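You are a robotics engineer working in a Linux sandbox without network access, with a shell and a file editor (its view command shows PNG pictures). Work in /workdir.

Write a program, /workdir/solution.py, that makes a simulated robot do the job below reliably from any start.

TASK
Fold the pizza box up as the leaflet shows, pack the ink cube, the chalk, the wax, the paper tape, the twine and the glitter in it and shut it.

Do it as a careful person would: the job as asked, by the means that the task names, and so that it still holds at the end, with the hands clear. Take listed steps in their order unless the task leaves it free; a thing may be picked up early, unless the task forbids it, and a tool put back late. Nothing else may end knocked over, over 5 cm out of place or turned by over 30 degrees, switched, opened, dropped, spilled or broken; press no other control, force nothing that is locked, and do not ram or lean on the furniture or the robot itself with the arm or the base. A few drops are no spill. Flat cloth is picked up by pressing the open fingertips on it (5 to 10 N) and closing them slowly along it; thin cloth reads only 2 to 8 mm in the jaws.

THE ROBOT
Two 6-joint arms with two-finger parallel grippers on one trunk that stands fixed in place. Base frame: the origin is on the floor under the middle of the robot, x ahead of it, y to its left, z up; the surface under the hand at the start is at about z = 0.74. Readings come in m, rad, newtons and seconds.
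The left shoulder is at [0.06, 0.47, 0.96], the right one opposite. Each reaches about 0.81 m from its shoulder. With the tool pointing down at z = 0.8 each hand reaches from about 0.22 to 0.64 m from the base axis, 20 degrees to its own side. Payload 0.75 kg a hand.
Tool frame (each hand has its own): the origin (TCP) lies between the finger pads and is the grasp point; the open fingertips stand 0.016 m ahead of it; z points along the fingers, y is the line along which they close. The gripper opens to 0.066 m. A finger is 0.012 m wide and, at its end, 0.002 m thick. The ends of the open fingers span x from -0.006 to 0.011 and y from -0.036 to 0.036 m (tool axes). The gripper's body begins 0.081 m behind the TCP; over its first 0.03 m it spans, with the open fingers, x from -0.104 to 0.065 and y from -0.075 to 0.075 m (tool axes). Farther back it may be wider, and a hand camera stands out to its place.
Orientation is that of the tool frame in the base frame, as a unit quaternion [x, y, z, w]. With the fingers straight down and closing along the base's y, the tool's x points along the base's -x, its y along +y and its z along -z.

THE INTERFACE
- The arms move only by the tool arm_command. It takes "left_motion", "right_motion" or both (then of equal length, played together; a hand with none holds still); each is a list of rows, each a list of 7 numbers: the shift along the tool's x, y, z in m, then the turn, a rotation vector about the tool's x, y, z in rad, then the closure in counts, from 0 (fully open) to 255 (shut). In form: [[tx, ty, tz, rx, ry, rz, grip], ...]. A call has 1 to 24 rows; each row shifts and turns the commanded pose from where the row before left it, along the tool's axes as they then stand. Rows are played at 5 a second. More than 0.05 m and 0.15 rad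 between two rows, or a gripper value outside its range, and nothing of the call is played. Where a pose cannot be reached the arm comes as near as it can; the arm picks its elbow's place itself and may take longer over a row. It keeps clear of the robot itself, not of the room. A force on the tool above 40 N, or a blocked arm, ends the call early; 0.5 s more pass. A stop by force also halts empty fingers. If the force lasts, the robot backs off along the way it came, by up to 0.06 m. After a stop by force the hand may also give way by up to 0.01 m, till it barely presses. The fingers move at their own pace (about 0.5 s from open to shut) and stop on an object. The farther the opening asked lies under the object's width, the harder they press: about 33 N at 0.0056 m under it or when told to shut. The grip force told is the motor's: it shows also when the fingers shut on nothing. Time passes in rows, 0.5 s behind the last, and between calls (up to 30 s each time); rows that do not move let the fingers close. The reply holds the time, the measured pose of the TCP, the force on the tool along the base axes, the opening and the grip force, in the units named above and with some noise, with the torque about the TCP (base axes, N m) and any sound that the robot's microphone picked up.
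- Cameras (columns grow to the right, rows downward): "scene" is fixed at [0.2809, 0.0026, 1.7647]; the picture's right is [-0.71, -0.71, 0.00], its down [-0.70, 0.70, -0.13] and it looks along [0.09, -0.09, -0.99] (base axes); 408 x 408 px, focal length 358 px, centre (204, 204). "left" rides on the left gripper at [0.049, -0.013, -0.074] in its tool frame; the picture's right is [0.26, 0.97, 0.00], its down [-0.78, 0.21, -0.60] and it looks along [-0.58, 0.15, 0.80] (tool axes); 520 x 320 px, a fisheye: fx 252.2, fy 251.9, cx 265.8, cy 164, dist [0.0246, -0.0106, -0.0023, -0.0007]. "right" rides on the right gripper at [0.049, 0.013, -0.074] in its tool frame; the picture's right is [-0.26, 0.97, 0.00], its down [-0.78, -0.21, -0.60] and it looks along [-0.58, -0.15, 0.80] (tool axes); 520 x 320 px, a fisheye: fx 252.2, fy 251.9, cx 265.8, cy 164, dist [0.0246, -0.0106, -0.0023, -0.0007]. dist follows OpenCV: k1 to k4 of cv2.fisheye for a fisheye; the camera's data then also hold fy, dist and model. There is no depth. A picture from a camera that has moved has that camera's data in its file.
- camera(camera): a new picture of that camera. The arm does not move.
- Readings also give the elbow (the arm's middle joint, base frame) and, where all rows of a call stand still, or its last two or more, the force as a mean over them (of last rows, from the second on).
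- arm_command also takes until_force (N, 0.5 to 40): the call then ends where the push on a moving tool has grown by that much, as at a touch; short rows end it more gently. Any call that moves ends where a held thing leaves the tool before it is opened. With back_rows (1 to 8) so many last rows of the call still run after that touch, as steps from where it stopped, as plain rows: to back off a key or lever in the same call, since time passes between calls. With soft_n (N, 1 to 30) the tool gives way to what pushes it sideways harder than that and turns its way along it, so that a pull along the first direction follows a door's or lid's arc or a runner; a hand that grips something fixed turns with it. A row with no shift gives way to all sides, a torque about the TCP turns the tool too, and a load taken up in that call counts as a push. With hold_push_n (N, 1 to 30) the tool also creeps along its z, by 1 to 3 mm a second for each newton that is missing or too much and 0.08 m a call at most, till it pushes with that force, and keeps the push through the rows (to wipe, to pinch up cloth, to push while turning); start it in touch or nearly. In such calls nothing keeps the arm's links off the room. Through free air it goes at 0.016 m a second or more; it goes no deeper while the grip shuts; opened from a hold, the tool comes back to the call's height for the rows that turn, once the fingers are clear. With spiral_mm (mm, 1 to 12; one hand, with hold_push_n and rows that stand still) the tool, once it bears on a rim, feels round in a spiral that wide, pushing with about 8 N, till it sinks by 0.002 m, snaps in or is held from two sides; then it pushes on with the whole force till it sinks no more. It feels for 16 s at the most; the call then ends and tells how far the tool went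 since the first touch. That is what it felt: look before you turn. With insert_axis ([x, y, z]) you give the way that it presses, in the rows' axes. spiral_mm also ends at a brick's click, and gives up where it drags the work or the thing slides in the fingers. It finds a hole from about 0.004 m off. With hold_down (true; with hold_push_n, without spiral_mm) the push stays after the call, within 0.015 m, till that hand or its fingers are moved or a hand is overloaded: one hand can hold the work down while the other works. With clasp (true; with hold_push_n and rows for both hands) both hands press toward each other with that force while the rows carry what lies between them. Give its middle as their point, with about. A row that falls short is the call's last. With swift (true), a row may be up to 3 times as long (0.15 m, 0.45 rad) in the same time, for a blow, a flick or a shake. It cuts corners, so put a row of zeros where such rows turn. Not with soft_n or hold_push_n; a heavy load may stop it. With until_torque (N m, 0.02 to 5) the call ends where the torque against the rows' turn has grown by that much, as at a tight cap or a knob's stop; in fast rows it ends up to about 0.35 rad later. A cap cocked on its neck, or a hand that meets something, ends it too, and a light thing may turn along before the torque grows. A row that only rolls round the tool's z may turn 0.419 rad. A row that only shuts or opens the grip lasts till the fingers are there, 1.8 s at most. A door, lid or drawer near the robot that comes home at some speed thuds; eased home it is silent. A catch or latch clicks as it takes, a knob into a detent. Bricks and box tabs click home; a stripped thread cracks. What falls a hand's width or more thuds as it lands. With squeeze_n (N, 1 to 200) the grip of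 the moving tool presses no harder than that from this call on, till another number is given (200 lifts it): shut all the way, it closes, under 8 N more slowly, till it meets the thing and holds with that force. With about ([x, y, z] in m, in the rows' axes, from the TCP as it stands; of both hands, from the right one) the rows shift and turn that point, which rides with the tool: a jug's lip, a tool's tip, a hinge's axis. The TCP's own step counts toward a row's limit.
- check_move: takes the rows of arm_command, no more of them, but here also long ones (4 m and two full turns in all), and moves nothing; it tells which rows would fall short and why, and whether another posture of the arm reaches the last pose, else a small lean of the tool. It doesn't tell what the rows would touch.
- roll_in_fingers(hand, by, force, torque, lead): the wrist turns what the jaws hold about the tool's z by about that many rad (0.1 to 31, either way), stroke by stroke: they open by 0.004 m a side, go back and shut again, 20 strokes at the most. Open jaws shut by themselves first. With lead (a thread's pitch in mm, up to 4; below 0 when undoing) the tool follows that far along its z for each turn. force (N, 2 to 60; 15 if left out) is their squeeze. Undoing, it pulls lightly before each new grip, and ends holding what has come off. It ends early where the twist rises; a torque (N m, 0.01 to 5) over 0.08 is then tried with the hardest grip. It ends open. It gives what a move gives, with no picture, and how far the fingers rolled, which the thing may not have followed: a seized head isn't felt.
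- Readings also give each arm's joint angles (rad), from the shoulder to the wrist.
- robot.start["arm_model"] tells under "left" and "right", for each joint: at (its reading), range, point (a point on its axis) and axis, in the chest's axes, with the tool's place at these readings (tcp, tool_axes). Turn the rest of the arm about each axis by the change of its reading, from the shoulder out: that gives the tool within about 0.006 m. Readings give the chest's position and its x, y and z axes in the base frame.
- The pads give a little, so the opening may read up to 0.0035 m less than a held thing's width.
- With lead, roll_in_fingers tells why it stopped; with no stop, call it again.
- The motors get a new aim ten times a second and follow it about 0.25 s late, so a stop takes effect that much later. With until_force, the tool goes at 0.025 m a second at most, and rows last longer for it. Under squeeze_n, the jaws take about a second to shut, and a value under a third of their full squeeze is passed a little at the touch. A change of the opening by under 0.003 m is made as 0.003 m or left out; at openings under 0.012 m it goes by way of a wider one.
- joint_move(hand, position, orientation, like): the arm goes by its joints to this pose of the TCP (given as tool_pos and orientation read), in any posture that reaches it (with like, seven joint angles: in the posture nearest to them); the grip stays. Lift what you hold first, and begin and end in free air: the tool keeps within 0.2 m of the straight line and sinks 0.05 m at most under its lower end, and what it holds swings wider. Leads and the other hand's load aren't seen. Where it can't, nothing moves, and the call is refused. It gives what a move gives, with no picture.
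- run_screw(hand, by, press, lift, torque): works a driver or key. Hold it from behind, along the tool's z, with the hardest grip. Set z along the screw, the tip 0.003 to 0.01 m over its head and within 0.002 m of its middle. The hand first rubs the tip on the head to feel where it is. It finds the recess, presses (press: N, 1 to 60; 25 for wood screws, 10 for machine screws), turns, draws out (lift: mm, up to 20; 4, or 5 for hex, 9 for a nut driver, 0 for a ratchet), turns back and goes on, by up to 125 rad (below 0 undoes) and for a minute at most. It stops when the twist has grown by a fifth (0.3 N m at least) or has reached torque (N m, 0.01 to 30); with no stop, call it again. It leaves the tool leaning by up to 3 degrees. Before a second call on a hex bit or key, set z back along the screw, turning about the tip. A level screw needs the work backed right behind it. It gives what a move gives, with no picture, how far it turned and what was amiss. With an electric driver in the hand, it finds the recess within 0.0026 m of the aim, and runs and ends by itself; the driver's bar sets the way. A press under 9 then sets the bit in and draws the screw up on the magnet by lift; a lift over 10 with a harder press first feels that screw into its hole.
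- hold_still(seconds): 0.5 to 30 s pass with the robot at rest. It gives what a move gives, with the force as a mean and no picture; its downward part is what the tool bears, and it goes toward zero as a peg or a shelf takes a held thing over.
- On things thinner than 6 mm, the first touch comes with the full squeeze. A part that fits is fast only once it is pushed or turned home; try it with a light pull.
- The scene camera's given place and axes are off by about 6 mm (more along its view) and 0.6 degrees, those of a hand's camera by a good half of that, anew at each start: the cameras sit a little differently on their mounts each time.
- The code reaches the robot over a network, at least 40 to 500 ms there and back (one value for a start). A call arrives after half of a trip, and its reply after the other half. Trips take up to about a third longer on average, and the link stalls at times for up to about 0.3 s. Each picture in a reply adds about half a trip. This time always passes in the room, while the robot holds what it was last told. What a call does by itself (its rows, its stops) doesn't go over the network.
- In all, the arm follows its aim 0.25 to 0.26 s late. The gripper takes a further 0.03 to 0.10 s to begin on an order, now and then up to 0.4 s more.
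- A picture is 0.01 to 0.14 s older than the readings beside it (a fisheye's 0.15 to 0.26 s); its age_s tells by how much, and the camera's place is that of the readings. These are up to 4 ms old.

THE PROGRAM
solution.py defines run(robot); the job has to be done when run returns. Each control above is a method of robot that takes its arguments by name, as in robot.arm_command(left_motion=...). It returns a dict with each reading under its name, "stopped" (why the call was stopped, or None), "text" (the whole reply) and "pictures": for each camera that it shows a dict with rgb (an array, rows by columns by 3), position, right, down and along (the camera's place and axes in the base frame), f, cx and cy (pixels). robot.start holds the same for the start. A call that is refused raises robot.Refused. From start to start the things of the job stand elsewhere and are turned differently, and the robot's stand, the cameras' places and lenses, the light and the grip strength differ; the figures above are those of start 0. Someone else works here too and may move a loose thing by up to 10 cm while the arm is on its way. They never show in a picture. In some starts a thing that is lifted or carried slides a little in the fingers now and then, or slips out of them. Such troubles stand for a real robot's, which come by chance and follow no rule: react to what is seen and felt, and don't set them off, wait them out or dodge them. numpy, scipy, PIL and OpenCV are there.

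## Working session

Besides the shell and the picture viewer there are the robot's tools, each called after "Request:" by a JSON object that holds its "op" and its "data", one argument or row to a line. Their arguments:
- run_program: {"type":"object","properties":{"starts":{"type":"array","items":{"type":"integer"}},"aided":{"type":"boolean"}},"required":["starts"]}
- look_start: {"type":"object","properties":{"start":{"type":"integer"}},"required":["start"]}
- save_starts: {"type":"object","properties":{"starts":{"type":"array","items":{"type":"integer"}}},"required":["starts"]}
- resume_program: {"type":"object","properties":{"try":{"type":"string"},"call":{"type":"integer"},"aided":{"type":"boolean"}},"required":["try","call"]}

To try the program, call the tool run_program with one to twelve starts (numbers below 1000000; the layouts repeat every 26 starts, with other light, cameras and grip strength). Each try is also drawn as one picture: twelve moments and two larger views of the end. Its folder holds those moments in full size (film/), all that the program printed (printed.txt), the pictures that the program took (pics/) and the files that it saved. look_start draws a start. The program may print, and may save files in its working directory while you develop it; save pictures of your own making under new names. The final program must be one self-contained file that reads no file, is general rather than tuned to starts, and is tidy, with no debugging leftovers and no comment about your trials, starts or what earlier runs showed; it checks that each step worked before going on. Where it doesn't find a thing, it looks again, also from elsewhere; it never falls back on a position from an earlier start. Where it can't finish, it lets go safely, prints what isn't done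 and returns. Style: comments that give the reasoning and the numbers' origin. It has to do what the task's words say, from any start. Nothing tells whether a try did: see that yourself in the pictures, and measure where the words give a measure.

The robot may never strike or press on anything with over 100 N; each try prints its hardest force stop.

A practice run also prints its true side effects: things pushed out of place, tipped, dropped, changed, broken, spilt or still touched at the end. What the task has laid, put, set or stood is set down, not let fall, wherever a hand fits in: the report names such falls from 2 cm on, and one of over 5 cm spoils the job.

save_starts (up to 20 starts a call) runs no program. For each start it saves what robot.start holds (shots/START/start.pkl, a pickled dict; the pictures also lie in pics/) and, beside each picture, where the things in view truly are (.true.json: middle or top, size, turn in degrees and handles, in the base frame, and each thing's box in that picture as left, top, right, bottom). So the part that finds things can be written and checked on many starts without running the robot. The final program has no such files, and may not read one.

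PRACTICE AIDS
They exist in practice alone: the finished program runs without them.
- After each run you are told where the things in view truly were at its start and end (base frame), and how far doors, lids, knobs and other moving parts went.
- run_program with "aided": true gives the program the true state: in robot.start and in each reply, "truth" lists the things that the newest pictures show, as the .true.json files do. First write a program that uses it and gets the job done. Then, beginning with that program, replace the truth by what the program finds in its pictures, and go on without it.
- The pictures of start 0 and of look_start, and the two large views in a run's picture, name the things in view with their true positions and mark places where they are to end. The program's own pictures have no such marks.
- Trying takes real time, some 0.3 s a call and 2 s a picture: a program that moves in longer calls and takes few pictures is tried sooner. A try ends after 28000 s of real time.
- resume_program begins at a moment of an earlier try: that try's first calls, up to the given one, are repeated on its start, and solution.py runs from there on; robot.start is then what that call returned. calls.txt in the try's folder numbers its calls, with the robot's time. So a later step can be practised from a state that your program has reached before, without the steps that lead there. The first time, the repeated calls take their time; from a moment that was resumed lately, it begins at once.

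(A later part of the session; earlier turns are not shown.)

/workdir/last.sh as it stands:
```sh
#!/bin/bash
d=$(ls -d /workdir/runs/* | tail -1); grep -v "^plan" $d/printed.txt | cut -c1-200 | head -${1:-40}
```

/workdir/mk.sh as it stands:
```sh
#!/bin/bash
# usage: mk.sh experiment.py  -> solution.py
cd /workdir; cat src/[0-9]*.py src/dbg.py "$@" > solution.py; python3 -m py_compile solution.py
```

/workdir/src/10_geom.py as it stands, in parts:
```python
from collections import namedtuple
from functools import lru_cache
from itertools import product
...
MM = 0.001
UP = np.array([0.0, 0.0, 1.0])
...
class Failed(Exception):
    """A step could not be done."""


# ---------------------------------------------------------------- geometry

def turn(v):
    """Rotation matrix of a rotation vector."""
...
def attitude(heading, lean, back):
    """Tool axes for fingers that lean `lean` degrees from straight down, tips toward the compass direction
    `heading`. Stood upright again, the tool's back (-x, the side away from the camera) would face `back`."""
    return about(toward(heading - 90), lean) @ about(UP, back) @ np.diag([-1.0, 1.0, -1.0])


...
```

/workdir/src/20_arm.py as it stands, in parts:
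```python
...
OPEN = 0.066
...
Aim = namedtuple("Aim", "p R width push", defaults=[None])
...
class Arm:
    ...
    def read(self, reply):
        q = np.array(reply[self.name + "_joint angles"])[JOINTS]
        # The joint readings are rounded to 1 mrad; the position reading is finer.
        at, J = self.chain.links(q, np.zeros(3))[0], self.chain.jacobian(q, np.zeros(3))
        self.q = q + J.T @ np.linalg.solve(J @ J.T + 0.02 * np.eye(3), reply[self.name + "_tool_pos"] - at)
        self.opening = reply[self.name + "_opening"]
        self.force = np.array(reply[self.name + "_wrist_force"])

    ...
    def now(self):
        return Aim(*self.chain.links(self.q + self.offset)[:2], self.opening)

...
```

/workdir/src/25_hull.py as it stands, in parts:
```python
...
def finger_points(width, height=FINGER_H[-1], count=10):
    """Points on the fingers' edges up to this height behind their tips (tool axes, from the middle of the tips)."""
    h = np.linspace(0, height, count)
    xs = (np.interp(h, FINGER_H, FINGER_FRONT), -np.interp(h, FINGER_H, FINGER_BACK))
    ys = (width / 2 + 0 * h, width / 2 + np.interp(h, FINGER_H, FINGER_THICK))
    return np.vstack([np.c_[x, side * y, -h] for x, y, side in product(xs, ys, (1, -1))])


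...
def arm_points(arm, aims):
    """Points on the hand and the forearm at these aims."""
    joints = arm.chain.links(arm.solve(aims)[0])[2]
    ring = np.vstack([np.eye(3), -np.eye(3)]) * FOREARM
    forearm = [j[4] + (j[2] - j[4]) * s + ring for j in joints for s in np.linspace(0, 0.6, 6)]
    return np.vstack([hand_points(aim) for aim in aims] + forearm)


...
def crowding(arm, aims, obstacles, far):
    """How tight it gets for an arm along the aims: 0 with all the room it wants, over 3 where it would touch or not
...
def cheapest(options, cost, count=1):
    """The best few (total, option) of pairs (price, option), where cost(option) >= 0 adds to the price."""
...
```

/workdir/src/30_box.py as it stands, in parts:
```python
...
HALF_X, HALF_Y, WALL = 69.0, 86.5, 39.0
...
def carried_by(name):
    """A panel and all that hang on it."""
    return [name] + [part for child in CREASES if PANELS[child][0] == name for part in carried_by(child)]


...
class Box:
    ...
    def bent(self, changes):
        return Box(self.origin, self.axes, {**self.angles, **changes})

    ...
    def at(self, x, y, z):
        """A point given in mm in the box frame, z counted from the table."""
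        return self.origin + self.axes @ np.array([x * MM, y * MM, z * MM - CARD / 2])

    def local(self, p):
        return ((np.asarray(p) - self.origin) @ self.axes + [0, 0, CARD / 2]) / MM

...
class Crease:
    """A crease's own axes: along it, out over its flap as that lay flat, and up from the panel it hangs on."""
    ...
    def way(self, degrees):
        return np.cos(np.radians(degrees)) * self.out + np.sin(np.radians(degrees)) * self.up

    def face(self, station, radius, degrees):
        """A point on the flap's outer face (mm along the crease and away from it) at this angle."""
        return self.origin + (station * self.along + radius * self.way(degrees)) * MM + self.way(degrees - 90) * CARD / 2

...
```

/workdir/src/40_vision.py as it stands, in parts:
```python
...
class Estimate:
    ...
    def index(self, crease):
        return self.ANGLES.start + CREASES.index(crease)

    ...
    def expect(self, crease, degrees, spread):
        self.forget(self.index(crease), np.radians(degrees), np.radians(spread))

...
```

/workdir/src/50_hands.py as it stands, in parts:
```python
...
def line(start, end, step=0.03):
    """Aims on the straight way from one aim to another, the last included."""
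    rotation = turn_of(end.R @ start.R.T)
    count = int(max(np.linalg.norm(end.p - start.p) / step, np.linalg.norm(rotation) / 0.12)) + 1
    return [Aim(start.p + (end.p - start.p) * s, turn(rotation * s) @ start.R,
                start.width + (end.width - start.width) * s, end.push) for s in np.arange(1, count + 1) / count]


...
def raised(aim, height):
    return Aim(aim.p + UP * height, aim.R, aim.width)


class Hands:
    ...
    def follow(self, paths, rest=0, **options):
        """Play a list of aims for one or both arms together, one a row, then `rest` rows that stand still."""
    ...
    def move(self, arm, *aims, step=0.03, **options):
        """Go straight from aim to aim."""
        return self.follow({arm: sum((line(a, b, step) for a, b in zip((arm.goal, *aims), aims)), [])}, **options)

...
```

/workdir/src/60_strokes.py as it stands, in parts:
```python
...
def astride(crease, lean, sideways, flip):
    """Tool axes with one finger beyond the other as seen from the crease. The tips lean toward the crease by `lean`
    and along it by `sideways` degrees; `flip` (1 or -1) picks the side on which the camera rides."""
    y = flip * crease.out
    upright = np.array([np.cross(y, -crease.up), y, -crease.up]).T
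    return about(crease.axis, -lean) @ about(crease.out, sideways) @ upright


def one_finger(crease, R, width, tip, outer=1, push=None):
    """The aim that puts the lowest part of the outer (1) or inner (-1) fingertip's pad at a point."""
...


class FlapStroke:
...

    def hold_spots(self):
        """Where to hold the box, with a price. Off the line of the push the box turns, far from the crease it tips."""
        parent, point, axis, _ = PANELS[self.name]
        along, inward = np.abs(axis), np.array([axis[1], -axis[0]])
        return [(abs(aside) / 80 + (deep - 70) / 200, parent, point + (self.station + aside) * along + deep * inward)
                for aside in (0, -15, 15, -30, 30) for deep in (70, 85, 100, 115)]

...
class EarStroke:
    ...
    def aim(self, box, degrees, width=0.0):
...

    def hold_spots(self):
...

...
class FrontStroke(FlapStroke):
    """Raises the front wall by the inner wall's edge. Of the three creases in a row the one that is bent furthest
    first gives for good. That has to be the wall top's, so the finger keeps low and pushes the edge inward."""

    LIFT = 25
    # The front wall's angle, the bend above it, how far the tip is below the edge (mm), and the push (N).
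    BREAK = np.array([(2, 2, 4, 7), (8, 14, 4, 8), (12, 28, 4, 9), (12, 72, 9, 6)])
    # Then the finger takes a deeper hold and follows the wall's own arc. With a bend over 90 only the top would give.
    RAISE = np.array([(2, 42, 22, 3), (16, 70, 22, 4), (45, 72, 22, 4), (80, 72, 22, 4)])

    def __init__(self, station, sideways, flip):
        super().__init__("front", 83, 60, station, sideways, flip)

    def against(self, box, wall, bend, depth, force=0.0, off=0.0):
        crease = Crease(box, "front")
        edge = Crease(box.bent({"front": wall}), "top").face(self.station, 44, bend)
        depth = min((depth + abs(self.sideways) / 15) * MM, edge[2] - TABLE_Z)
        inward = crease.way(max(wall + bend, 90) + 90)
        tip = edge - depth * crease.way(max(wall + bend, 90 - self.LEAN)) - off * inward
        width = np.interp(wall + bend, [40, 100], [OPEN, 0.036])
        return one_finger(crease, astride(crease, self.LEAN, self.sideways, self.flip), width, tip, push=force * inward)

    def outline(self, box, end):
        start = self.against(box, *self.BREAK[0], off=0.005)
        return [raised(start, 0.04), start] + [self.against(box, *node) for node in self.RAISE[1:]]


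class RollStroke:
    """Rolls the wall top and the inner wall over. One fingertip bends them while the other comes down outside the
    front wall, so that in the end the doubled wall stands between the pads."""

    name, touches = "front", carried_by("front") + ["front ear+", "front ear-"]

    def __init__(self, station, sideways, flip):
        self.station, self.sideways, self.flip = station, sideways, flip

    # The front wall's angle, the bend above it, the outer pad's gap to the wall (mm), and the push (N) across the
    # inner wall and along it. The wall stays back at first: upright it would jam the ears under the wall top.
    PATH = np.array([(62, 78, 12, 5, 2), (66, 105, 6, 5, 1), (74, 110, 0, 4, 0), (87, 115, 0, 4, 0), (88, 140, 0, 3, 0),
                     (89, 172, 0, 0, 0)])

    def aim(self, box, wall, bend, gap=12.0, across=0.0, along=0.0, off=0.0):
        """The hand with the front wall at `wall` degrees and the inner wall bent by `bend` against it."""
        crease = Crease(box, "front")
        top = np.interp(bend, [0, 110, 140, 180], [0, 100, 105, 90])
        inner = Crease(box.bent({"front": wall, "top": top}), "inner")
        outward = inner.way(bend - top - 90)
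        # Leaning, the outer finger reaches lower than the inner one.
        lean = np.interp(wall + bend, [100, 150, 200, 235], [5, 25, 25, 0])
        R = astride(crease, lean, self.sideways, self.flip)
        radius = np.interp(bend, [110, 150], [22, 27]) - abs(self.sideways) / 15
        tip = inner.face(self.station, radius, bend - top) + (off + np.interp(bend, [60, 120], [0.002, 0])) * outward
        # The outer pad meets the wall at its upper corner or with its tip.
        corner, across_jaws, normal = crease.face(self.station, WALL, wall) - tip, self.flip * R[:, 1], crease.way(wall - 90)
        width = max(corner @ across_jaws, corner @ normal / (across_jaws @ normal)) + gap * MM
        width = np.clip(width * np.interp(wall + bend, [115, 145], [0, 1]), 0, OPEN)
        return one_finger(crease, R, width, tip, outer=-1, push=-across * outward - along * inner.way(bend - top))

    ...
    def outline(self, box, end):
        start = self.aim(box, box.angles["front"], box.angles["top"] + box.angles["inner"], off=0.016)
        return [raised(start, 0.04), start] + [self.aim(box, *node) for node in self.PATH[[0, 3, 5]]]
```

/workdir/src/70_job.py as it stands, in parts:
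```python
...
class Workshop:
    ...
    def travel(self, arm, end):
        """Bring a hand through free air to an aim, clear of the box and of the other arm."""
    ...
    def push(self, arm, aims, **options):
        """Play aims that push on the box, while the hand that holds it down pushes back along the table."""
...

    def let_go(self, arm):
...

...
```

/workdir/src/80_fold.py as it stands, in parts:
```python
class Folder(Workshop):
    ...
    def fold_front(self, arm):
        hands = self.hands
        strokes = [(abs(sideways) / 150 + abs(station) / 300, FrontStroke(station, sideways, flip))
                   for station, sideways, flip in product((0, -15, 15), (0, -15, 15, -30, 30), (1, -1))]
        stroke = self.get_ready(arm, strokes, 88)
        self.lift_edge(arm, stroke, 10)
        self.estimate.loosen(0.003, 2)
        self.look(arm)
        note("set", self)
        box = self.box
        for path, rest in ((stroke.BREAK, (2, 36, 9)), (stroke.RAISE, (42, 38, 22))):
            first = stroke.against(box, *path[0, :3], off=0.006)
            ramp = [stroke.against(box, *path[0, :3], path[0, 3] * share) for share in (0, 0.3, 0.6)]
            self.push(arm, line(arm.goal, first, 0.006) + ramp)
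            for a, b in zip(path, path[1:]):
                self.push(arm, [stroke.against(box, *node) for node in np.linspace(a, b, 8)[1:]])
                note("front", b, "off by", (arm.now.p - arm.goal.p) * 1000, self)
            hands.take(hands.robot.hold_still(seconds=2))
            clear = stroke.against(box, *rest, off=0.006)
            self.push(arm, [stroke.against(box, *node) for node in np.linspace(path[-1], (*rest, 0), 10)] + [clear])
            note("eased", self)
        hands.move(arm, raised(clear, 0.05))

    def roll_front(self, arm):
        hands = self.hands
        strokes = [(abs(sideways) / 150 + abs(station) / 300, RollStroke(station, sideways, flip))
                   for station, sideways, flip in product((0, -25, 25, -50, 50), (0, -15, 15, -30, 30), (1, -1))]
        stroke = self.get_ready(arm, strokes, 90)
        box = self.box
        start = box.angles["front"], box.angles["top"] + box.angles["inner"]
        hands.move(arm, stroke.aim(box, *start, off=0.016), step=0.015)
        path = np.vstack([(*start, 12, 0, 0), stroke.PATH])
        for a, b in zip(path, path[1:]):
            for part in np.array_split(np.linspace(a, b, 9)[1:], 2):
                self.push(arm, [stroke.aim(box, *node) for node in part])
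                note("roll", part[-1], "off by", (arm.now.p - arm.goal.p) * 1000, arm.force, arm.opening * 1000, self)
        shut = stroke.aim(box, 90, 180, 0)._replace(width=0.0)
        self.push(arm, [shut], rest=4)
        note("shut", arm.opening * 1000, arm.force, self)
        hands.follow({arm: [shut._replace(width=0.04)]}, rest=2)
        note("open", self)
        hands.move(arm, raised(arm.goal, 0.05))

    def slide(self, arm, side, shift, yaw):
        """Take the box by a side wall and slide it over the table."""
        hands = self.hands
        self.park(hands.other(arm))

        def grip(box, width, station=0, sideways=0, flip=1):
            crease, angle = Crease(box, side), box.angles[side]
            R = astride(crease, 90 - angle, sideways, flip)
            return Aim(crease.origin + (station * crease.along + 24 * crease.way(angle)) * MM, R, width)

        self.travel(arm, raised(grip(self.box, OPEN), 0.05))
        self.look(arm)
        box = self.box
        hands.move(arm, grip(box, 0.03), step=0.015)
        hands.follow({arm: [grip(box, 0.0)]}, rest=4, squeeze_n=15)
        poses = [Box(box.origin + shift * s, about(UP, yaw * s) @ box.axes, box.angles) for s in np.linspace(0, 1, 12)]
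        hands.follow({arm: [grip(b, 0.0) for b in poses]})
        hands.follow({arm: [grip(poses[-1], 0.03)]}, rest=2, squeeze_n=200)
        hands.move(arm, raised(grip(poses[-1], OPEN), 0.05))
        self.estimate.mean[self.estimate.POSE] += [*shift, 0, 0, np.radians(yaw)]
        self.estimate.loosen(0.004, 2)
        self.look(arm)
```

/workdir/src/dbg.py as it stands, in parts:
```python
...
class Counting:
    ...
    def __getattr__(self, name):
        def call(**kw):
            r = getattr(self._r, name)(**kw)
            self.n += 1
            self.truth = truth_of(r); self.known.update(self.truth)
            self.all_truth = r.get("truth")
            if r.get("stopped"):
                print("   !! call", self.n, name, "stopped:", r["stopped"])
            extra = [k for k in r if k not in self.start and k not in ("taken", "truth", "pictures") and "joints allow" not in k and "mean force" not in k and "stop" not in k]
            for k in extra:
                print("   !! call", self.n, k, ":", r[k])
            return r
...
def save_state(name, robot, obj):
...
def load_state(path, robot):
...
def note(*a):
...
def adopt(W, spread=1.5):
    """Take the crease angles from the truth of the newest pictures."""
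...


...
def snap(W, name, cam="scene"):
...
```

```bash
cd /workdir && python3 - <<'E'
s=open('src/60_strokes.py').read()
s=s.replace("(12, 28, 4, 9), (12, 72, 9, 6)])","(12, 28, 4, 9), (12, 55, 7, 6)])")
s=s.replace("[(2, 42, 22, 3), (16, 70, 22, 4), (45, 72, 22, 4), (80, 72, 22, 4)]","[(2, 35, 20, 3), (16, 58, 20, 4), (45, 60, 20, 4), (85, 60, 20, 4)]")
a=s.index("    # inner wall and along it. The wall stays"); b=s.index("    def aim(self, box, wall, bend, gap")
s=s[:a]+'''    # inner wall and along it. The wall is upright before the top comes down, or that would drag the ears in.
    PATH = np.array([(86, 62, 12, 3, 0), (88, 85, 8, 4, 0), (89, 110, 0, 6, 0), (89, 140, 0, 3, 0), (89, 172, 0, 0, 0)])

'''+s[b:]
s=s.replace("np.interp(bend, [0, 110, 140, 180], [0, 100, 105, 90])","np.interp(bend, [0, 70, 180], [0, 60, 70])")
s=s.replace("radius = np.interp(bend, [110, 150], [22, 27])","radius = np.interp(bend, [60, 110], [25, 28])")
s=s.replace("self.PATH[[0, 3, 5]]","self.PATH[[0, 2, 4]]")
open('src/60_strokes.py','w').write(s)
s=open('src/80_fold.py').read()
s=s.replace("((stroke.BREAK, (2, 36, 9)), (stroke.RAISE, (42, 38, 22)))","((stroke.BREAK, (2, 28, 7)), (stroke.RAISE, (42, 32, 20)))")
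a=s.index("        self.push(arm, [shut], rest=4)"); b=s.index("    def slide")
s=s[:a]+'''        self.push(arm, [shut], rest=5, squeeze_n=12)
        note("shut", arm.opening * 1000, arm.force, self)
        return stroke, shut

'''+s[b:]
open('src/80_fold.py','w').write(s)
E
cat > ex/f9.py <<'E'
def run(robot):
    robot = Counting(robot)
    W = load_state("/workdir/runs/047_start0/front.pkl", robot); H = W.hands
    arm = H.left
    stroke, shut = W.roll_front(arm)
    W.tmp = (stroke, shut._asdict())
    save_state("pinched", robot, W)
    for f in (8, 14, 20, 26):
        r = W.push(arm, [shut._replace(push=-UP * f)] * 2, rest=1)
        note("drag", f, (arm.now.p - shut.p) * 1000, arm.force, arm.opening * 1000, W)
    print(r["text"][:600])
    H.follow({arm: [shut, shut._replace(width=0.04)]}, rest=2, squeeze_n=200)
    H.move(arm, raised(arm.goal, 0.05))
    snap(W, "rolled", "left"); note("rest", W)
E
./mk.sh ex/f9.py
```

```text
(no output)
```

Request:
{"op": "resume_program", "data": {
  "try": "047_start0",
  "call": 171,
  "aided": true
}}

```text
start 0: the program crashed; ended at 492 s after 20 calls; force stops 0; side effects: kit box front is still touched; kit box inner is still touched; picture: runs/050_start0/film.png
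truly, at the start (base frame, m): pizza box middle [0.36, -0.014, 0.741], turned -94.0 degrees; ink cube middle [0.562, 0.249, 0.757], turned 103.0 degrees; pizza box inside top [0.361, -0.014, 0.743], turned -94.0 degrees; chalk middle [0.491, 0.226, 0.757], turned 108.0 degrees; wax middle [0.42, 0.203, 0.757], turned 113.0 degrees; paper tape middle [0.436, -0.245, 0.757], turned 116.0 degrees; twine middle [0.372, -0.283, 0.757], turned 121.0 degrees; glitter middle [0.307, -0.321, 0.757], turned 126.0 degrees; pizza box right side middle [0.353, -0.12, 0.741], turned to 0.0 degrees (shut 90.0, open 0.0); pizza box right back ear middle [0.441, -0.125, 0.741], turned to 0.0 degrees (shut 90.0, open 0.0); second narrow board middle [0.372, -0.283, 0.744], turned 121.0 degrees; pizza box right front ear middle [0.263, -0.114, 0.741], turned to 0.0 degrees (shut 90.0, open 0.0); pizza box right lid wing middle [0.528, -0.121, 0.741], turned to 0.0 degrees (shut 90.0, open 0.0); pizza box back wall middle [0.448, -0.02, 0.741], turned to -0.0 degrees (shut 90.0, open 0.0); pizza box left side middle [0.366, 0.092, 0.741], turned to 0.0 degrees (shut 90.0, open 0.0); pizza box left front ear middle [0.277, 0.097, 0.741], turned to 0.0 degrees (shut 90.0, open 0.0)
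truly, at the end (base frame, m): pizza box middle [0.39, -0.021, 0.741], turned -94.0 degrees; ink cube middle [0.562, 0.249, 0.757], turned 103.0 degrees; pizza box inside top [0.392, -0.021, 0.743], turned -94.0 degrees; chalk middle [0.491, 0.226, 0.757], turned 108.0 degrees; wax middle [0.42, 0.203, 0.757], turned 113.0 degrees; glitter middle [0.307, -0.321, 0.757], turned 126.0 degrees; pizza box wall top middle [0.323, -0.016, 0.783], turned to 50.8 degrees (shut 90.0, open 0.0); pizza box inner wall middle [0.335, -0.017, 0.768], turned to 101.6 degrees (shut 90.0, open 0.0); pizza box front wall middle [0.321, -0.016, 0.761], turned to 88.3 degrees (shut 90.0, open 0.0); pizza box left front ear middle [0.329, 0.048, 0.763], turned to 89.3 degrees (shut 90.0, open 0.0); pizza box right side middle [0.383, -0.109, 0.761], turned to 85.2 degrees (shut 90.0, open 0.0); pizza box right back ear middle [0.452, -0.092, 0.763], turned to 85.7 degrees (shut 90.0, open 0.0); pizza box back wall middle [0.479, -0.028, 0.742], turned to 0.1 degrees (shut 90.0, open 0.0); pizza box right front ear middle [0.32, -0.08, 0.763], turned to 89.3 degrees (shut 90.0, open 0.0); pizza box left side middle [0.397, 0.067, 0.761], turned to 85.2 degrees (shut 90.0, open 0.0); pizza box left back ear middle [0.463, 0.039, 0.763], turned to 85.8 degrees (shut 90.0, open 0.0)
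truly, parts that move: pizza box right side turns from 90 (shut) to 0 (open) degrees: 0 at the start, 0 to 85.2 on the way, 85.2 at the end; pizza box right back ear turns from 90 (shut) to 0 (open) degrees: 0 at the start, 0 to 85.8 on the way, 85.7 at the end; pizza box right front ear turns from 90 (shut) to 0 (open) degrees: 0 at the start, 0 to 102.4 on the way, 89.3 at the end; pizza box right lid wing turns from 90 (shut) to 0 (open) degrees: 0 at the start, 0 to 0 on the way, -0 at the end; pizza box back wall turns from 90 (shut) to 0 (open) degrees: -0 at the start, -0 to 0.2 on the way, 0.1 at the end; pizza box left side turns from 90 (shut) to 0 (open) degrees: 0 at the start, 0 to 85.2 on the way, 85.2 at the end; pizza box left front ear turns from 90 (shut) to 0 (open) degrees: 0 at the start, 0 to 103.8 on the way, 89.3 at the end; pizza box left back ear turns from 90 (shut) to 0 (open) degrees: 86 at the start, 85.8 to 86 on the way, 85.8 at the end
: 15, 'flip': -1} (20, -40)
[183] roll [66.7 47.1 12.   1.5  0. ] off by [-1.1 -0.2 -0.7] [  5.6 -11.6  -3.9] 0.0 | T: front=70 top=33 inner=4 fe+=87 be+=86 side-=80 fe-=86 be-=86 [391. -20.  -4.   0.]
[184] roll [86. 62. 12.  3.  0.] off by [ 0.3  2.6 -1.4] [ 0.1 -3.1  7.8] 43.4 | T: front=88 top=49 inner=9 side+=81 fe+=94 side-=80 fe-=94 be-=86 [391. -20.  -4.   0.]
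[185] roll [87.  73.5 10.   3.5  0. ] off by [ 0.9  2.3 -1.4] [-4.6  7.1  7.6] 43.4 | T: front=92 top=56 inner=11 side+=81 fe+=102 side-=80 fe-=102 be-=86 [391. -20.  -4.   0.]
[186] roll [88. 85.  8.  4.  0.] off by [-0.4  2.1 -2.2] [-4.5  8.4 10.4] 43.6 | T: front=92 top=54 inner=30 side+=81 fe+=104 side-=80 fe-=102 be-=86 [390. -20.  -4.   0.]
[187] roll [88.5 97.5  4.   5.   0. ] off by [-2.1  1.4 -0.6] [-4.1  6.7 14.4] 40.6 | T: front=92 top=50 inner=47 side+=81 fe+=102 side-=81 fe-=101 be-=86 [390. -21.  -4.   0.]
[188] roll [ 89. 110.   0.   6.   0.] off by [-5.8  1.1 -5.5] [-2.7  3.3 12.3] 38.4 | T: front=91 top=46 inner=80 side+=83 fe+=95 side-=82 fe-=95 be-=86 [390. -21.  -4.   0.]
[189] roll [ 89.  125.    0.    4.5   0. ] off by [-4.8  0.8 -2.3] [-1.4  6.1  7.2] 31.2 | T: front=89 top=49 inner=88 side+=84 fe+=92 side-=84 fe-=92 be-=86 [390. -21.  -4.   0.]
[190] roll [ 89. 140.   0.   3.   0.] off by [-2.2  0.7  0.2] [-1.9  6.1  4.5] 26.0 | T: front=88 top=52 inner=92 side+=84 fe+=89 side-=84 fe-=89 be-=86 [390. -21.  -4.   0.]
   !! call 191 arm_command stopped: stopped in row 4 (left hand): the held thing left the tool; the commanded pose is now the measured one
Traceback (most recent call last):
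  File "solution.py", line 1421, in run
    stroke, shut = W.roll_front(arm)
                   ~~~~~~~~~~~~^^^^^
  File "solution.py", line 1258, in roll_front
    self.push(arm, [stroke.aim(box, *node) for node in part])
    ~~~~~~~~~^^^^^^^^^^^^^^^^^^^^^^^^^^^^^^^^^^^^^^^^^^^^^^^^
  File "solution.py", line 1077, in push
    return self.hands.follow(paths, **options)
           ~~~~~~~~~~~~~~~~~^^^^^^^^^^^^^^^^^^
  File "solution.py", line 800, in follow
    raise Failed(f"the move was stopped: {reply['stopped'] or 'out of reach'}")
devsol.Failed: the move was stopped: stopped in row 4 (left hand): the held thing left the tool; the commanded pose is now the measured one
```

```bash
cd /workdir && ./last.sh 8
```

```text
[183] roll [66.7 47.1 12.   1.5  0. ] off by [-1.1 -0.2 -0.7] [  5.6 -11.6  -3.9] 0.0 | T: front=70 top=33 inner=4 fe+=87 be+=86 side-=80 fe-=86 be-=86 [391. -20.  -4.   0.]
[184] roll [86. 62. 12.  3.  0.] off by [ 0.3  2.6 -1.4] [ 0.1 -3.1  7.8] 43.4 | T: front=88 top=49 inner=9 side+=81 fe+=94 side-=80 fe-=94 be-=86 [391. -20.  -4.   0.]
[185] roll [87.  73.5 10.   3.5  0. ] off by [ 0.9  2.3 -1.4] [-4.6  7.1  7.6] 43.4 | T: front=92 top=56 inner=11 side+=81 fe+=102 side-=80 fe-=102 be-=86 [391. -20.  -4.   0.]
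[186] roll [88. 85.  8.  4.  0.] off by [-0.4  2.1 -2.2] [-4.5  8.4 10.4] 43.6 | T: front=92 top=54 inner=30 side+=81 fe+=104 side-=80 fe-=102 be-=86 [390. -20.  -4.   0.]
[187] roll [88.5 97.5  4.   5.   0. ] off by [-2.1  1.4 -0.6] [-4.1  6.7 14.4] 40.6 | T: front=92 top=50 inner=47 side+=81 fe+=102 side-=81 fe-=101 be-=86 [390. -21.  -4.   0.]
[188] roll [ 89. 110.   0.   6.   0.] off by [-5.8  1.1 -5.5] [-2.7  3.3 12.3] 38.4 | T: front=91 top=46 inner=80 side+=83 fe+=95 side-=82 fe-=95 be-=86 [390. -21.  -4.   0.]
[189] roll [ 89.  125.    0.    4.5   0. ] off by [-4.8  0.8 -2.3] [-1.4  6.1  7.2] 31.2 | T: front=89 top=49 inner=88 side+=84 fe+=92 side-=84 fe-=92 be-=86 [390. -21.  -4.   0.]
[190] roll [ 89. 140.   0.   3.   0.] off by [-2.2  0.7  0.2] [-1.9  6.1  4.5] 26.0 | T: front=88 top=52 inner=92 side+=84 fe+=89 side-=84 fe-=89 be-=86 [390. -21.  -4.   0.]
```

```bash
cd /workdir && python3 - <<'E'
s=open('src/10_geom.py').read()
s=s.replace('''    """A step could not be done."""
''','''    """A step could not be done."""


class Slipped(Failed):
    """What the fingers held has left them."""
''')
open('src/10_geom.py','w').write(s)
s=open('src/50_hands.py').read()
s=s.replace('''                raise Failed(f"the move was stopped: {reply['stopped'] or 'out of reach'}")''','''                why = reply["stopped"] or "out of reach"
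                raise (Slipped if "left the tool" in why else Failed)(f"the move was stopped: {why}")''')
open('src/50_hands.py','w').write(s)
s=open('src/80_fold.py').read()
s=s.replace('''                self.push(arm, [stroke.aim(box, *node) for node in part])
                note("roll"''','''                with suppress(Slipped):          # the card is between the pads now and then
                    self.push(arm, [stroke.aim(box, *node) for node in part])
                note("roll"''')
open('src/80_fold.py','w').write(s)
s=open('src/10_geom.py').read()
s=s.replace("from functools","from contextlib import suppress\nfrom functools")
open('src/10_geom.py','w').write(s)
E
sed -i 's/        r = W.push(arm, \[shut._replace(push=-UP \* f)\] \* 2, rest=1)/        with suppress(Slipped): r = W.push(arm, [shut._replace(push=-UP * f)] * 2, rest=1)/' ex/f9.py
./mk.sh ex/f9.py
```

```text
(no output)
```

Request:
{"op": "resume_program", "data": {
  "try": "047_start0",
  "call": 171,
  "aided": true
}}

```text
start 0: the program crashed; ended at 500 s after 26 calls; force stops 1, the hardest at 42 N; side effects: kit box is still touched; kit box front is still touched; kit box inner is still touched; picture: runs/051_start0/film.png
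truly, at the start (base frame, m): pizza box middle [0.36, -0.014, 0.741], turned -94.0 degrees; ink cube middle [0.562, 0.249, 0.757], turned 103.0 degrees; pizza box inside top [0.361, -0.014, 0.743], turned -94.0 degrees; chalk middle [0.491, 0.226, 0.757], turned 108.0 degrees; wax middle [0.42, 0.203, 0.757], turned 113.0 degrees; paper tape middle [0.436, -0.245, 0.757], turned 116.0 degrees; twine middle [0.372, -0.283, 0.757], turned 121.0 degrees; glitter middle [0.307, -0.321, 0.757], turned 126.0 degrees; pizza box right side middle [0.353, -0.12, 0.741], turned to 0.0 degrees (shut 90.0, open 0.0); pizza box right back ear middle [0.441, -0.125, 0.741], turned to 0.0 degrees (shut 90.0, open 0.0); second narrow board middle [0.372, -0.283, 0.744], turned 121.0 degrees; pizza box right front ear middle [0.263, -0.114, 0.741], turned to 0.0 degrees (shut 90.0, open 0.0); pizza box right lid wing middle [0.528, -0.121, 0.741], turned to 0.0 degrees (shut 90.0, open 0.0); pizza box back wall middle [0.448, -0.02, 0.741], turned to -0.0 degrees (shut 90.0, open 0.0); pizza box left side middle [0.366, 0.092, 0.741], turned to 0.0 degrees (shut 90.0, open 0.0); pizza box left front ear middle [0.277, 0.097, 0.741], turned to 0.0 degrees (shut 90.0, open 0.0)
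truly, at the end (base frame, m): pizza box middle [0.39, -0.021, 0.741], turned -94.0 degrees; ink cube middle [0.562, 0.249, 0.757], turned 103.0 degrees; pizza box inside top [0.391, -0.021, 0.743], turned -94.0 degrees; chalk middle [0.491, 0.226, 0.757], turned 108.0 degrees; wax middle [0.42, 0.203, 0.757], turned 113.0 degrees; glitter middle [0.307, -0.321, 0.757], turned 126.0 degrees; pizza box front wall middle [0.321, -0.016, 0.761], turned to 90.5 degrees (shut 90.0, open 0.0); pizza box inner wall middle [0.327, -0.016, 0.764], turned to 117.7 degrees (shut 90.0, open 0.0); pizza box wall top middle [0.324, -0.016, 0.782], turned to 61.8 degrees (shut 90.0, open 0.0); pizza box left front ear middle [0.329, 0.047, 0.762], turned to 89.9 degrees (shut 90.0, open 0.0); pizza box right side middle [0.383, -0.108, 0.761], turned to 87.3 degrees (shut 90.0, open 0.0); pizza box right back ear middle [0.452, -0.091, 0.762], turned to 85.7 degrees (shut 90.0, open 0.0); pizza box back wall middle [0.478, -0.028, 0.742], turned to 0.1 degrees (shut 90.0, open 0.0); pizza box right front ear middle [0.319, -0.079, 0.762], turned to 89.9 degrees (shut 90.0, open 0.0); pizza box left side middle [0.396, 0.066, 0.761], turned to 87.3 degrees (shut 90.0, open 0.0); pizza box left back ear middle [0.462, 0.039, 0.762], turned to 85.8 degrees (shut 90.0, open 0.0)
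truly, parts that move: pizza box right side turns from 90 (shut) to 0 (open) degrees: 0 at the start, 0 to 87.3 on the way, 87.3 at the end; pizza box right back ear turns from 90 (shut) to 0 (open) degrees: 0 at the start, 0 to 85.7 on the way, 85.7 at the end; pizza box right front ear turns from 90 (shut) to 0 (open) degrees: 0 at the start, 0 to 102.8 on the way, 89.9 at the end; pizza box right lid wing turns from 90 (shut) to 0 (open) degrees: 0 at the start, 0 to 0 on the way, -0 at the end; pizza box back wall turns from 90 (shut) to 0 (open) degrees: -0 at the start, -0 to 0.2 on the way, 0.1 at the end; pizza box left side turns from 90 (shut) to 0 (open) degrees: 0 at the start, 0 to 87.3 on the way, 87.3 at the end; pizza box left front ear turns from 90 (shut) to 0 (open) degrees: 0 at the start, 0 to 104.3 on the way, 89.9 at the end; pizza box inner wall turns from 90 (shut) to 0 (open) degrees: 3.4 at the start, 3.3 to 120.3 on the way, 117.7 at the end
er=80 side+=83 fe+=95 side-=83 fe-=95 be-=86 [390. -21.  -4.   0.]
[189] roll [ 89.  125.    0.    4.5   0. ] off by [-5.1  0.7 -2.8] [-1.4  4.7  7.6] 31.2 | T: front=89 top=51 inner=88 side+=84 fe+=91 side-=84 fe-=91 be-=86 [390. -21.  -4.   0.]
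[190] roll [ 89. 140.   0.   3.   0.] off by [-2.4  0.4 -0.4] [-3.4  8.   6.7] 25.8 | T: front=88 top=53 inner=92 side+=84 fe+=89 side-=84 fe-=89 be-=86 [390. -21.  -4.   0.]
[191] roll [ 89.  156.    0.    1.5   0. ] off by [-0.2  0.3  2.1] [ 2.7 -0.6  8.7] 20.8 | T: front=88 top=53 inner=101 side+=85 fe+=89 side-=85 fe-=89 be-=86 [390. -21.  -4.   0.]
[192] roll [ 89. 172.   0.   0.   0.] off by [ 0.6 -0.3  1.5] [-3.1  5.4  6. ] 14.4 | T: front=89 top=56 inner=111 side+=86 fe+=90 side-=86 fe-=90 be-=86 [390. -21.  -4.   0.]
[193] shut 8.6 [ 1.9 -1.   7.5] | T: front=91 top=59 inner=120 side+=87 fe+=90 side-=87 fe-=90 be-=86 [390. -21.  -4.   0.]
checkpoint pinched call 193
[194] drag 8 [-0.3  0.3 -2.3] [ 3.5 -3.7 17.1] 8.8 | T: front=91 top=60 inner=119 side+=87 fe+=90 side-=87 fe-=90 be-=86 [390. -21.  -4.   0.]
[195] drag 14 [ -0.8   4.2 -10.9] [  8.8 -11.9  16.9] 8.8 | T: front=91 top=60 inner=119 side+=87 fe+=90 side-=87 fe-=90 be-=86 [390. -21.  -4.   0.]
[196] drag 20 [ -0.9   4.5 -11.6] [ 13.7 -19.6  20.5] 8.6 | T: front=90 top=62 inner=118 side+=87 fe+=90 side-=87 fe-=90 be-=86 [390. -21.  -4.   0.]
   !! call 197 arm_command stopped: stopped in row 3 (left hand): the force on the tool passed its limit at 42 N (the readings are from after the stop); the commanded pose is now the measured one
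Traceback (most recent call last):
  File "solution.py", line 1432, in run
    with suppress(Slipped): r = W.push(arm, [shut._replace(push=-UP * f)] * 2, rest=1)
                                ~~~~~~^^^^^^^^^^^^^^^^^^^^^^^^^^^^^^^^^^^^^^^^^^^^^^^^
  File "solution.py", line 1083, in push
    return self.hands.follow(paths, **options)
           ~~~~~~~~~~~~~~~~~^^^^^^^^^^^^^^^^^^
  File "solution.py", line 806, in follow
    raise (Slipped if "left the tool" in why else Failed)(f"the move was stopped: {why}")
devsol.Failed: the move was stopped: stopped in row 3 (left hand): the force on the tool passed its limit at 42 N (the readings are from after the stop); the commanded pose is now the measured one
```

```bash
cd /workdir && cat > ex/f10.py <<'E'
def run(robot):
    robot = Counting(robot)
    W = load_state("/workdir/runs/051_start0/pinched.pkl", robot); H = W.hands
    arm, other = H.left, H.right
    stroke, shut = W.tmp[0], Aim(**W.tmp[1])
    W.let_go(other)
    for k, v in dict(front=91, top=60, inner=120).items(): W.estimate.expect(k, v, 1)
    box = W.box
    opts = []
    for y, lean, swerve in product((-25, -40, -55), (15, 25, 35), (-30, 0, 30)):
        head = box.yaw + 90 + swerve
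        for roll in (90, -90):
            R = attitude(head, lean, box.yaw + 90 + roll)
            sunk = (finger_points(0.0) @ R.T)[:, 2].min()
            opts.append((abs(y) / 500 + lean / 400 + abs(swerve) / 500, Aim(box.at(-65, y, 45.5) - UP * sunk, R, 0.0)))
    busy = W.clutter + [(arm_points(arm, [shut]), 0.02)]
    (total, aim), = cheapest(opts, lambda a: crowding(other, [a, raised(a, 0.02)], busy, W.far))
    print(total, box.local(aim.p), aim.R)
    W.travel(other, raised(aim, 0.02))
    H.follow({arm: [shut._replace(width=0.013)]}, rest=3)
    note("loose", arm.opening * 1000, W)
    H.move(other, aim, step=0.004)
    for f in (4, 8, 12, 16, 20, 24):
        with suppress(Slipped): r = H.follow({other: [aim._replace(push=-UP * f)] * 2}, rest=1)
        note("press", f, box.local(other.now.p), other.force, arm.opening * 1000, W)
    print(r["text"][:100])
    H.follow({arm: [shut]}, rest=4, squeeze_n=25)
    note("squeezed", arm.opening * 1000, W)
    H.follow({arm: [shut, shut._replace(width=0.04)]}, rest=2, squeeze_n=200)
    note("open", W)
    H.follow({other: [aim] + line(aim, raised(aim, 0.03), 0.005)})
    H.move(arm, raised(arm.goal, 0.05))
    snap(W, "rolled", "left"); note("rest", W)
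    save_state("rolled", robot, W)
E
./mk.sh ex/f10.py
```

```text
(no output)
```

Request:
{"op": "resume_program", "data": {
  "try": "051_start0",
  "call": 193,
  "aided": true
}}

```text
start 0: the program crashed; ended at 512 s after 9 calls; force stops 1, the hardest at 47 N; side effects: kit box is still touched; kit box front is still touched; kit box inner is still touched; picture: runs/052_start0/film.png
truly, at the start (base frame, m): pizza box middle [0.36, -0.014, 0.741], turned -94.0 degrees; ink cube middle [0.562, 0.249, 0.757], turned 103.0 degrees; pizza box inside top [0.361, -0.014, 0.743], turned -94.0 degrees; chalk middle [0.491, 0.226, 0.757], turned 108.0 degrees; wax middle [0.42, 0.203, 0.757], turned 113.0 degrees; paper tape middle [0.436, -0.245, 0.757], turned 116.0 degrees; twine middle [0.372, -0.283, 0.757], turned 121.0 degrees; glitter middle [0.307, -0.321, 0.757], turned 126.0 degrees; pizza box right side middle [0.353, -0.12, 0.741], turned to 0.0 degrees (shut 90.0, open 0.0); pizza box right back ear middle [0.441, -0.125, 0.741], turned to 0.0 degrees (shut 90.0, open 0.0); second narrow board middle [0.372, -0.283, 0.744], turned 121.0 degrees; pizza box right front ear middle [0.263, -0.114, 0.741], turned to 0.0 degrees (shut 90.0, open 0.0); pizza box right lid wing middle [0.528, -0.121, 0.741], turned to 0.0 degrees (shut 90.0, open 0.0); pizza box back wall middle [0.448, -0.02, 0.741], turned to -0.0 degrees (shut 90.0, open 0.0); pizza box left side middle [0.366, 0.092, 0.741], turned to 0.0 degrees (shut 90.0, open 0.0); pizza box left front ear middle [0.277, 0.097, 0.741], turned to 0.0 degrees (shut 90.0, open 0.0)
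truly, at the end (base frame, m): pizza box middle [0.389, -0.013, 0.741], turned -94.0 degrees; ink cube middle [0.562, 0.249, 0.757], turned 103.0 degrees; pizza box inside top [0.39, -0.013, 0.743], turned -94.0 degrees; chalk middle [0.491, 0.226, 0.757], turned 108.0 degrees; wax middle [0.42, 0.203, 0.757], turned 113.0 degrees; paper tape middle [0.436, -0.245, 0.757], turned 116.0 degrees; twine middle [0.372, -0.283, 0.757], turned 121.0 degrees; glitter middle [0.307, -0.321, 0.757], turned 126.0 degrees; pizza box front wall middle [0.32, -0.008, 0.761], turned to 90.2 degrees (shut 90.0, open 0.0); pizza box inner wall middle [0.328, -0.008, 0.765], turned to 118.4 degrees (shut 90.0, open 0.0); pizza box wall top middle [0.323, -0.008, 0.783], turned to 54.7 degrees (shut 90.0, open 0.0); pizza box left front ear middle [0.328, 0.055, 0.762], turned to 89.7 degrees (shut 90.0, open 0.0); pizza box right front ear middle [0.318, -0.071, 0.762], turned to 89.7 degrees (shut 90.0, open 0.0); pizza box right side middle [0.382, -0.1, 0.761], turned to 87.0 degrees (shut 90.0, open 0.0); pizza box left side middle [0.395, 0.074, 0.761], turned to 87.0 degrees (shut 90.0, open 0.0); pizza box right back ear middle [0.451, -0.083, 0.762], turned to 85.5 degrees (shut 90.0, open 0.0)
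truly, parts that move: pizza box right side turns from 90 (shut) to 0 (open) degrees: 0 at the start, 0 to 87.2 on the way, 87 at the end; pizza box right back ear turns from 90 (shut) to 0 (open) degrees: 0 at the start, 0 to 85.7 on the way, 85.5 at the end; pizza box right front ear turns from 90 (shut) to 0 (open) degrees: 0 at the start, 0 to 102.8 on the way, 89.7 at the end; pizza box right lid wing turns from 90 (shut) to 0 (open) degrees: 0 at the start, 0 to 0 on the way, -0 at the end; pizza box back wall turns from 90 (shut) to 0 (open) degrees: -0 at the start, -0 to 0.2 on the way, 0.1 at the end; pizza box left side turns from 90 (shut) to 0 (open) degrees: 0 at the start, 0 to 87.2 on the way, 87 at the end; pizza box left front ear turns from 90 (shut) to 0 (open) degrees: 0 at the start, 0 to 104.3 on the way, 89.7 at the end; pizza box inner wall turns from 90 (shut) to 0 (open) degrees: 3.4 at the start, 3.3 to 120.3 on the way, 118.4 at the end
4.065396466688856 [-65.  -55.   46.6] [[-1.   0.1  0. ]
 [ 0.1  0.8  0.6]
 [-0.   0.6 -0.8]]
[196] loose 13.4 | T: front=90 top=53 inner=117 side+=87 fe+=90 be+=86 side-=87 fe-=90 be-=86 [389. -20.  -4.   0.]
   !! call 198 arm_command stopped: stopped in row 3 (left hand): the held thing left the tool; the commanded pose is now the measured one
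[198] press 4 [-63.7 -49.5  58. ] [-0.5 -0.2 -0.1] 13.2 | T: front=90 top=53 inner=119 side+=87 fe+=90 be+=86 side-=87 fe-=90 be-=86 [389. -16.  -4.   0.]
[199] press 8 [-64.  -50.2  53.8] [-2.1 -4.4 26.7] 12.8 | T: front=90 top=55 inner=118 side+=87 fe+=90 be+=86 side-=87 fe-=90 be-=86 [389. -13.  -4.   0.]
[200] press 12 [-64.4 -50.5  53.4] [-1.8 -2.7 33.4] 12.8 | T: front=90 top=55 inner=118 side+=87 fe+=90 be+=86 side-=87 fe-=90 be-=86 [389. -13.  -4.   0.]
[201] press 16 [-64.7 -51.2  52.7] [ 0.4 -3.3 39.3] 12.8 | T: front=90 top=55 inner=118 side+=87 fe+=90 be+=86 side-=87 fe-=90 be-=86 [389. -13.  -4.   0.]
   !! call 202 arm_command stopped: stopped in row 2 (right hand): the force on the tool passed its limit at 47 N (the readings are from after the stop) (hand on the other arm); the commanded pose is now the measured one
Traceback (most recent call last):
  File "solution.py", line 1447, in run
    with suppress(Slipped): r = H.follow({other: [aim._replace(push=-UP * f)] * 2}, rest=1)
                                ~~~~~~~~^^^^^^^^^^^^^^^^^^^^^^^^^^^^^^^^^^^^^^^^^^^^^^^^^^^
  File "solution.py", line 806, in follow
    raise (Slipped if "left the tool" in why else Failed)(f"the move was stopped: {why}")
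devsol.Failed: the move was stopped: stopped in row 2 (right hand): the force on the tool passed its limit at 47 N (the readings are from after the stop) (hand on the other arm); the commanded pose is now the measured one
```

```bash
cd /workdir && python3 - <<'E'
s=open('src/60_strokes.py').read()
a=s.index("    # The front wall's angle, the bend above it, the outer pad"); b=s.index("    def hold_spots(self):\n        return [(abs(y - self.station)")
s=s[:a]+'''    # Angles of front wall, wall top and inner wall; the fingertip's distance from the inner wall's crease and the
    # outer pad's gap to the wall (mm); the push (N) across the inner wall and down along it.
    PATH = np.array([(86, 52, 10, 26, 12, 3, 0),     # upright first, or the inner wall would drag the ears in
                     (88, 55, 30, 28, 8, 4, 0),
                     (89, 48, 72, 28, 3, 5, 0),      # the inner wall breaks over the ears and sweeps them back
                     (88, 48, 72, 11, 2, 6, -2),     # pushed near its crease, it takes the wall top down
                     (88, 92, 62, 13, 1, 7, 5),
                     (89, 92, 85, 27, 0, 3, 3)])

    def aim(self, box, wall, top, bend, radius, gap, across=0.0, along=0.0, off=0.0):
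        crease, inner = Crease(box, "front"), Crease(box.bent({"front": wall, "top": top}), "inner")
        outward, total = inner.way(bend - 90), wall + top + bend
        # Leaning, the outer finger reaches lower than the inner one.
        R = astride(crease, np.interp(total, [100, 150, 225, 265], [5, 25, 25, 0]), self.sideways, self.flip)
        tip = inner.face(self.station, radius, bend) + (off + np.interp(total, [150, 200], [0.002, 0])) * outward
        # The outer pad meets the wall at its upper corner or with its tip.
        corner, jaws, normal = crease.face(self.station, WALL, wall) - tip, self.flip * R[:, 1], crease.way(wall - 90)
        width = max(corner @ jaws, corner @ normal / (jaws @ normal)) + gap * MM
        width = np.clip(width * np.interp(total, [115, 145], [0, 1]), 0, OPEN)
        return one_finger(crease, R, width, tip, outer=-1, push=along * inner.way(bend) - across * outward)

    def start(self, box):
        return *(box.angles[name] for name in carried_by("front")), 25, 12, 0, 0

'''+s[b:]
a=s.index('        start = self.aim(box, box.angles["front"], box.angles["top"] + box')
s=s[:a]+'''        start = self.aim(box, *self.start(box), off=0.016)
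        return [raised(start, 0.04), start] + [self.aim(box, *node) for node in self.PATH[[0, 3, 5]]]
'''
open('src/60_strokes.py','w').write(s)
s=open('src/80_fold.py').read()
s=s.replace('''start = box.angles["front"], box.angles["top"] + box.angles["inner"]''','start = stroke.start(box)').replace("np.vstack([(*start, 12, 0, 0), stroke.PATH])","np.vstack([start, stroke.PATH])")
s=s.replace("stroke.aim(box, 90, 180, 0)._replace","stroke.aim(box, 90, 90, 90, 27, 0)._replace").replace("rest=5, squeeze_n=12)","rest=4)")
s=s.replace('''note("roll", part[-1], "off by"''','''note("roll", part[-1][:4].astype(int), "off"''')
open('src/80_fold.py','w').write(s)
s=open('src/dbg.py').read()
s=s.replace('''            extra = [k''','''            for l in r["text"].split("\\n"):
                if "click" in l or "sound" in l or "thud" in l: print("   !! call", self.n, l[:150])
            extra = [k''')
open('src/dbg.py','w').write(s)
E
cat > ex/f9.py <<'E'
def run(robot):
    robot = Counting(robot)
    W = load_state("/workdir/runs/047_start0/front.pkl", robot); H = W.hands
    arm = H.left
    stroke, shut = W.roll_front(arm)
    W.tmp = (stroke, shut._asdict())
    save_state("pinched", robot, W)
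    H.follow({arm: [shut, shut._replace(width=0.04)]}, rest=2, squeeze_n=200)
    H.move(arm, raised(arm.goal, 0.05))
    snap(W, "rolled", "left"); note("rest", W); adopt(W)
    save_state("rolled", robot, W)
E
./mk.sh ex/f9.py
```

```text
(no output)
```

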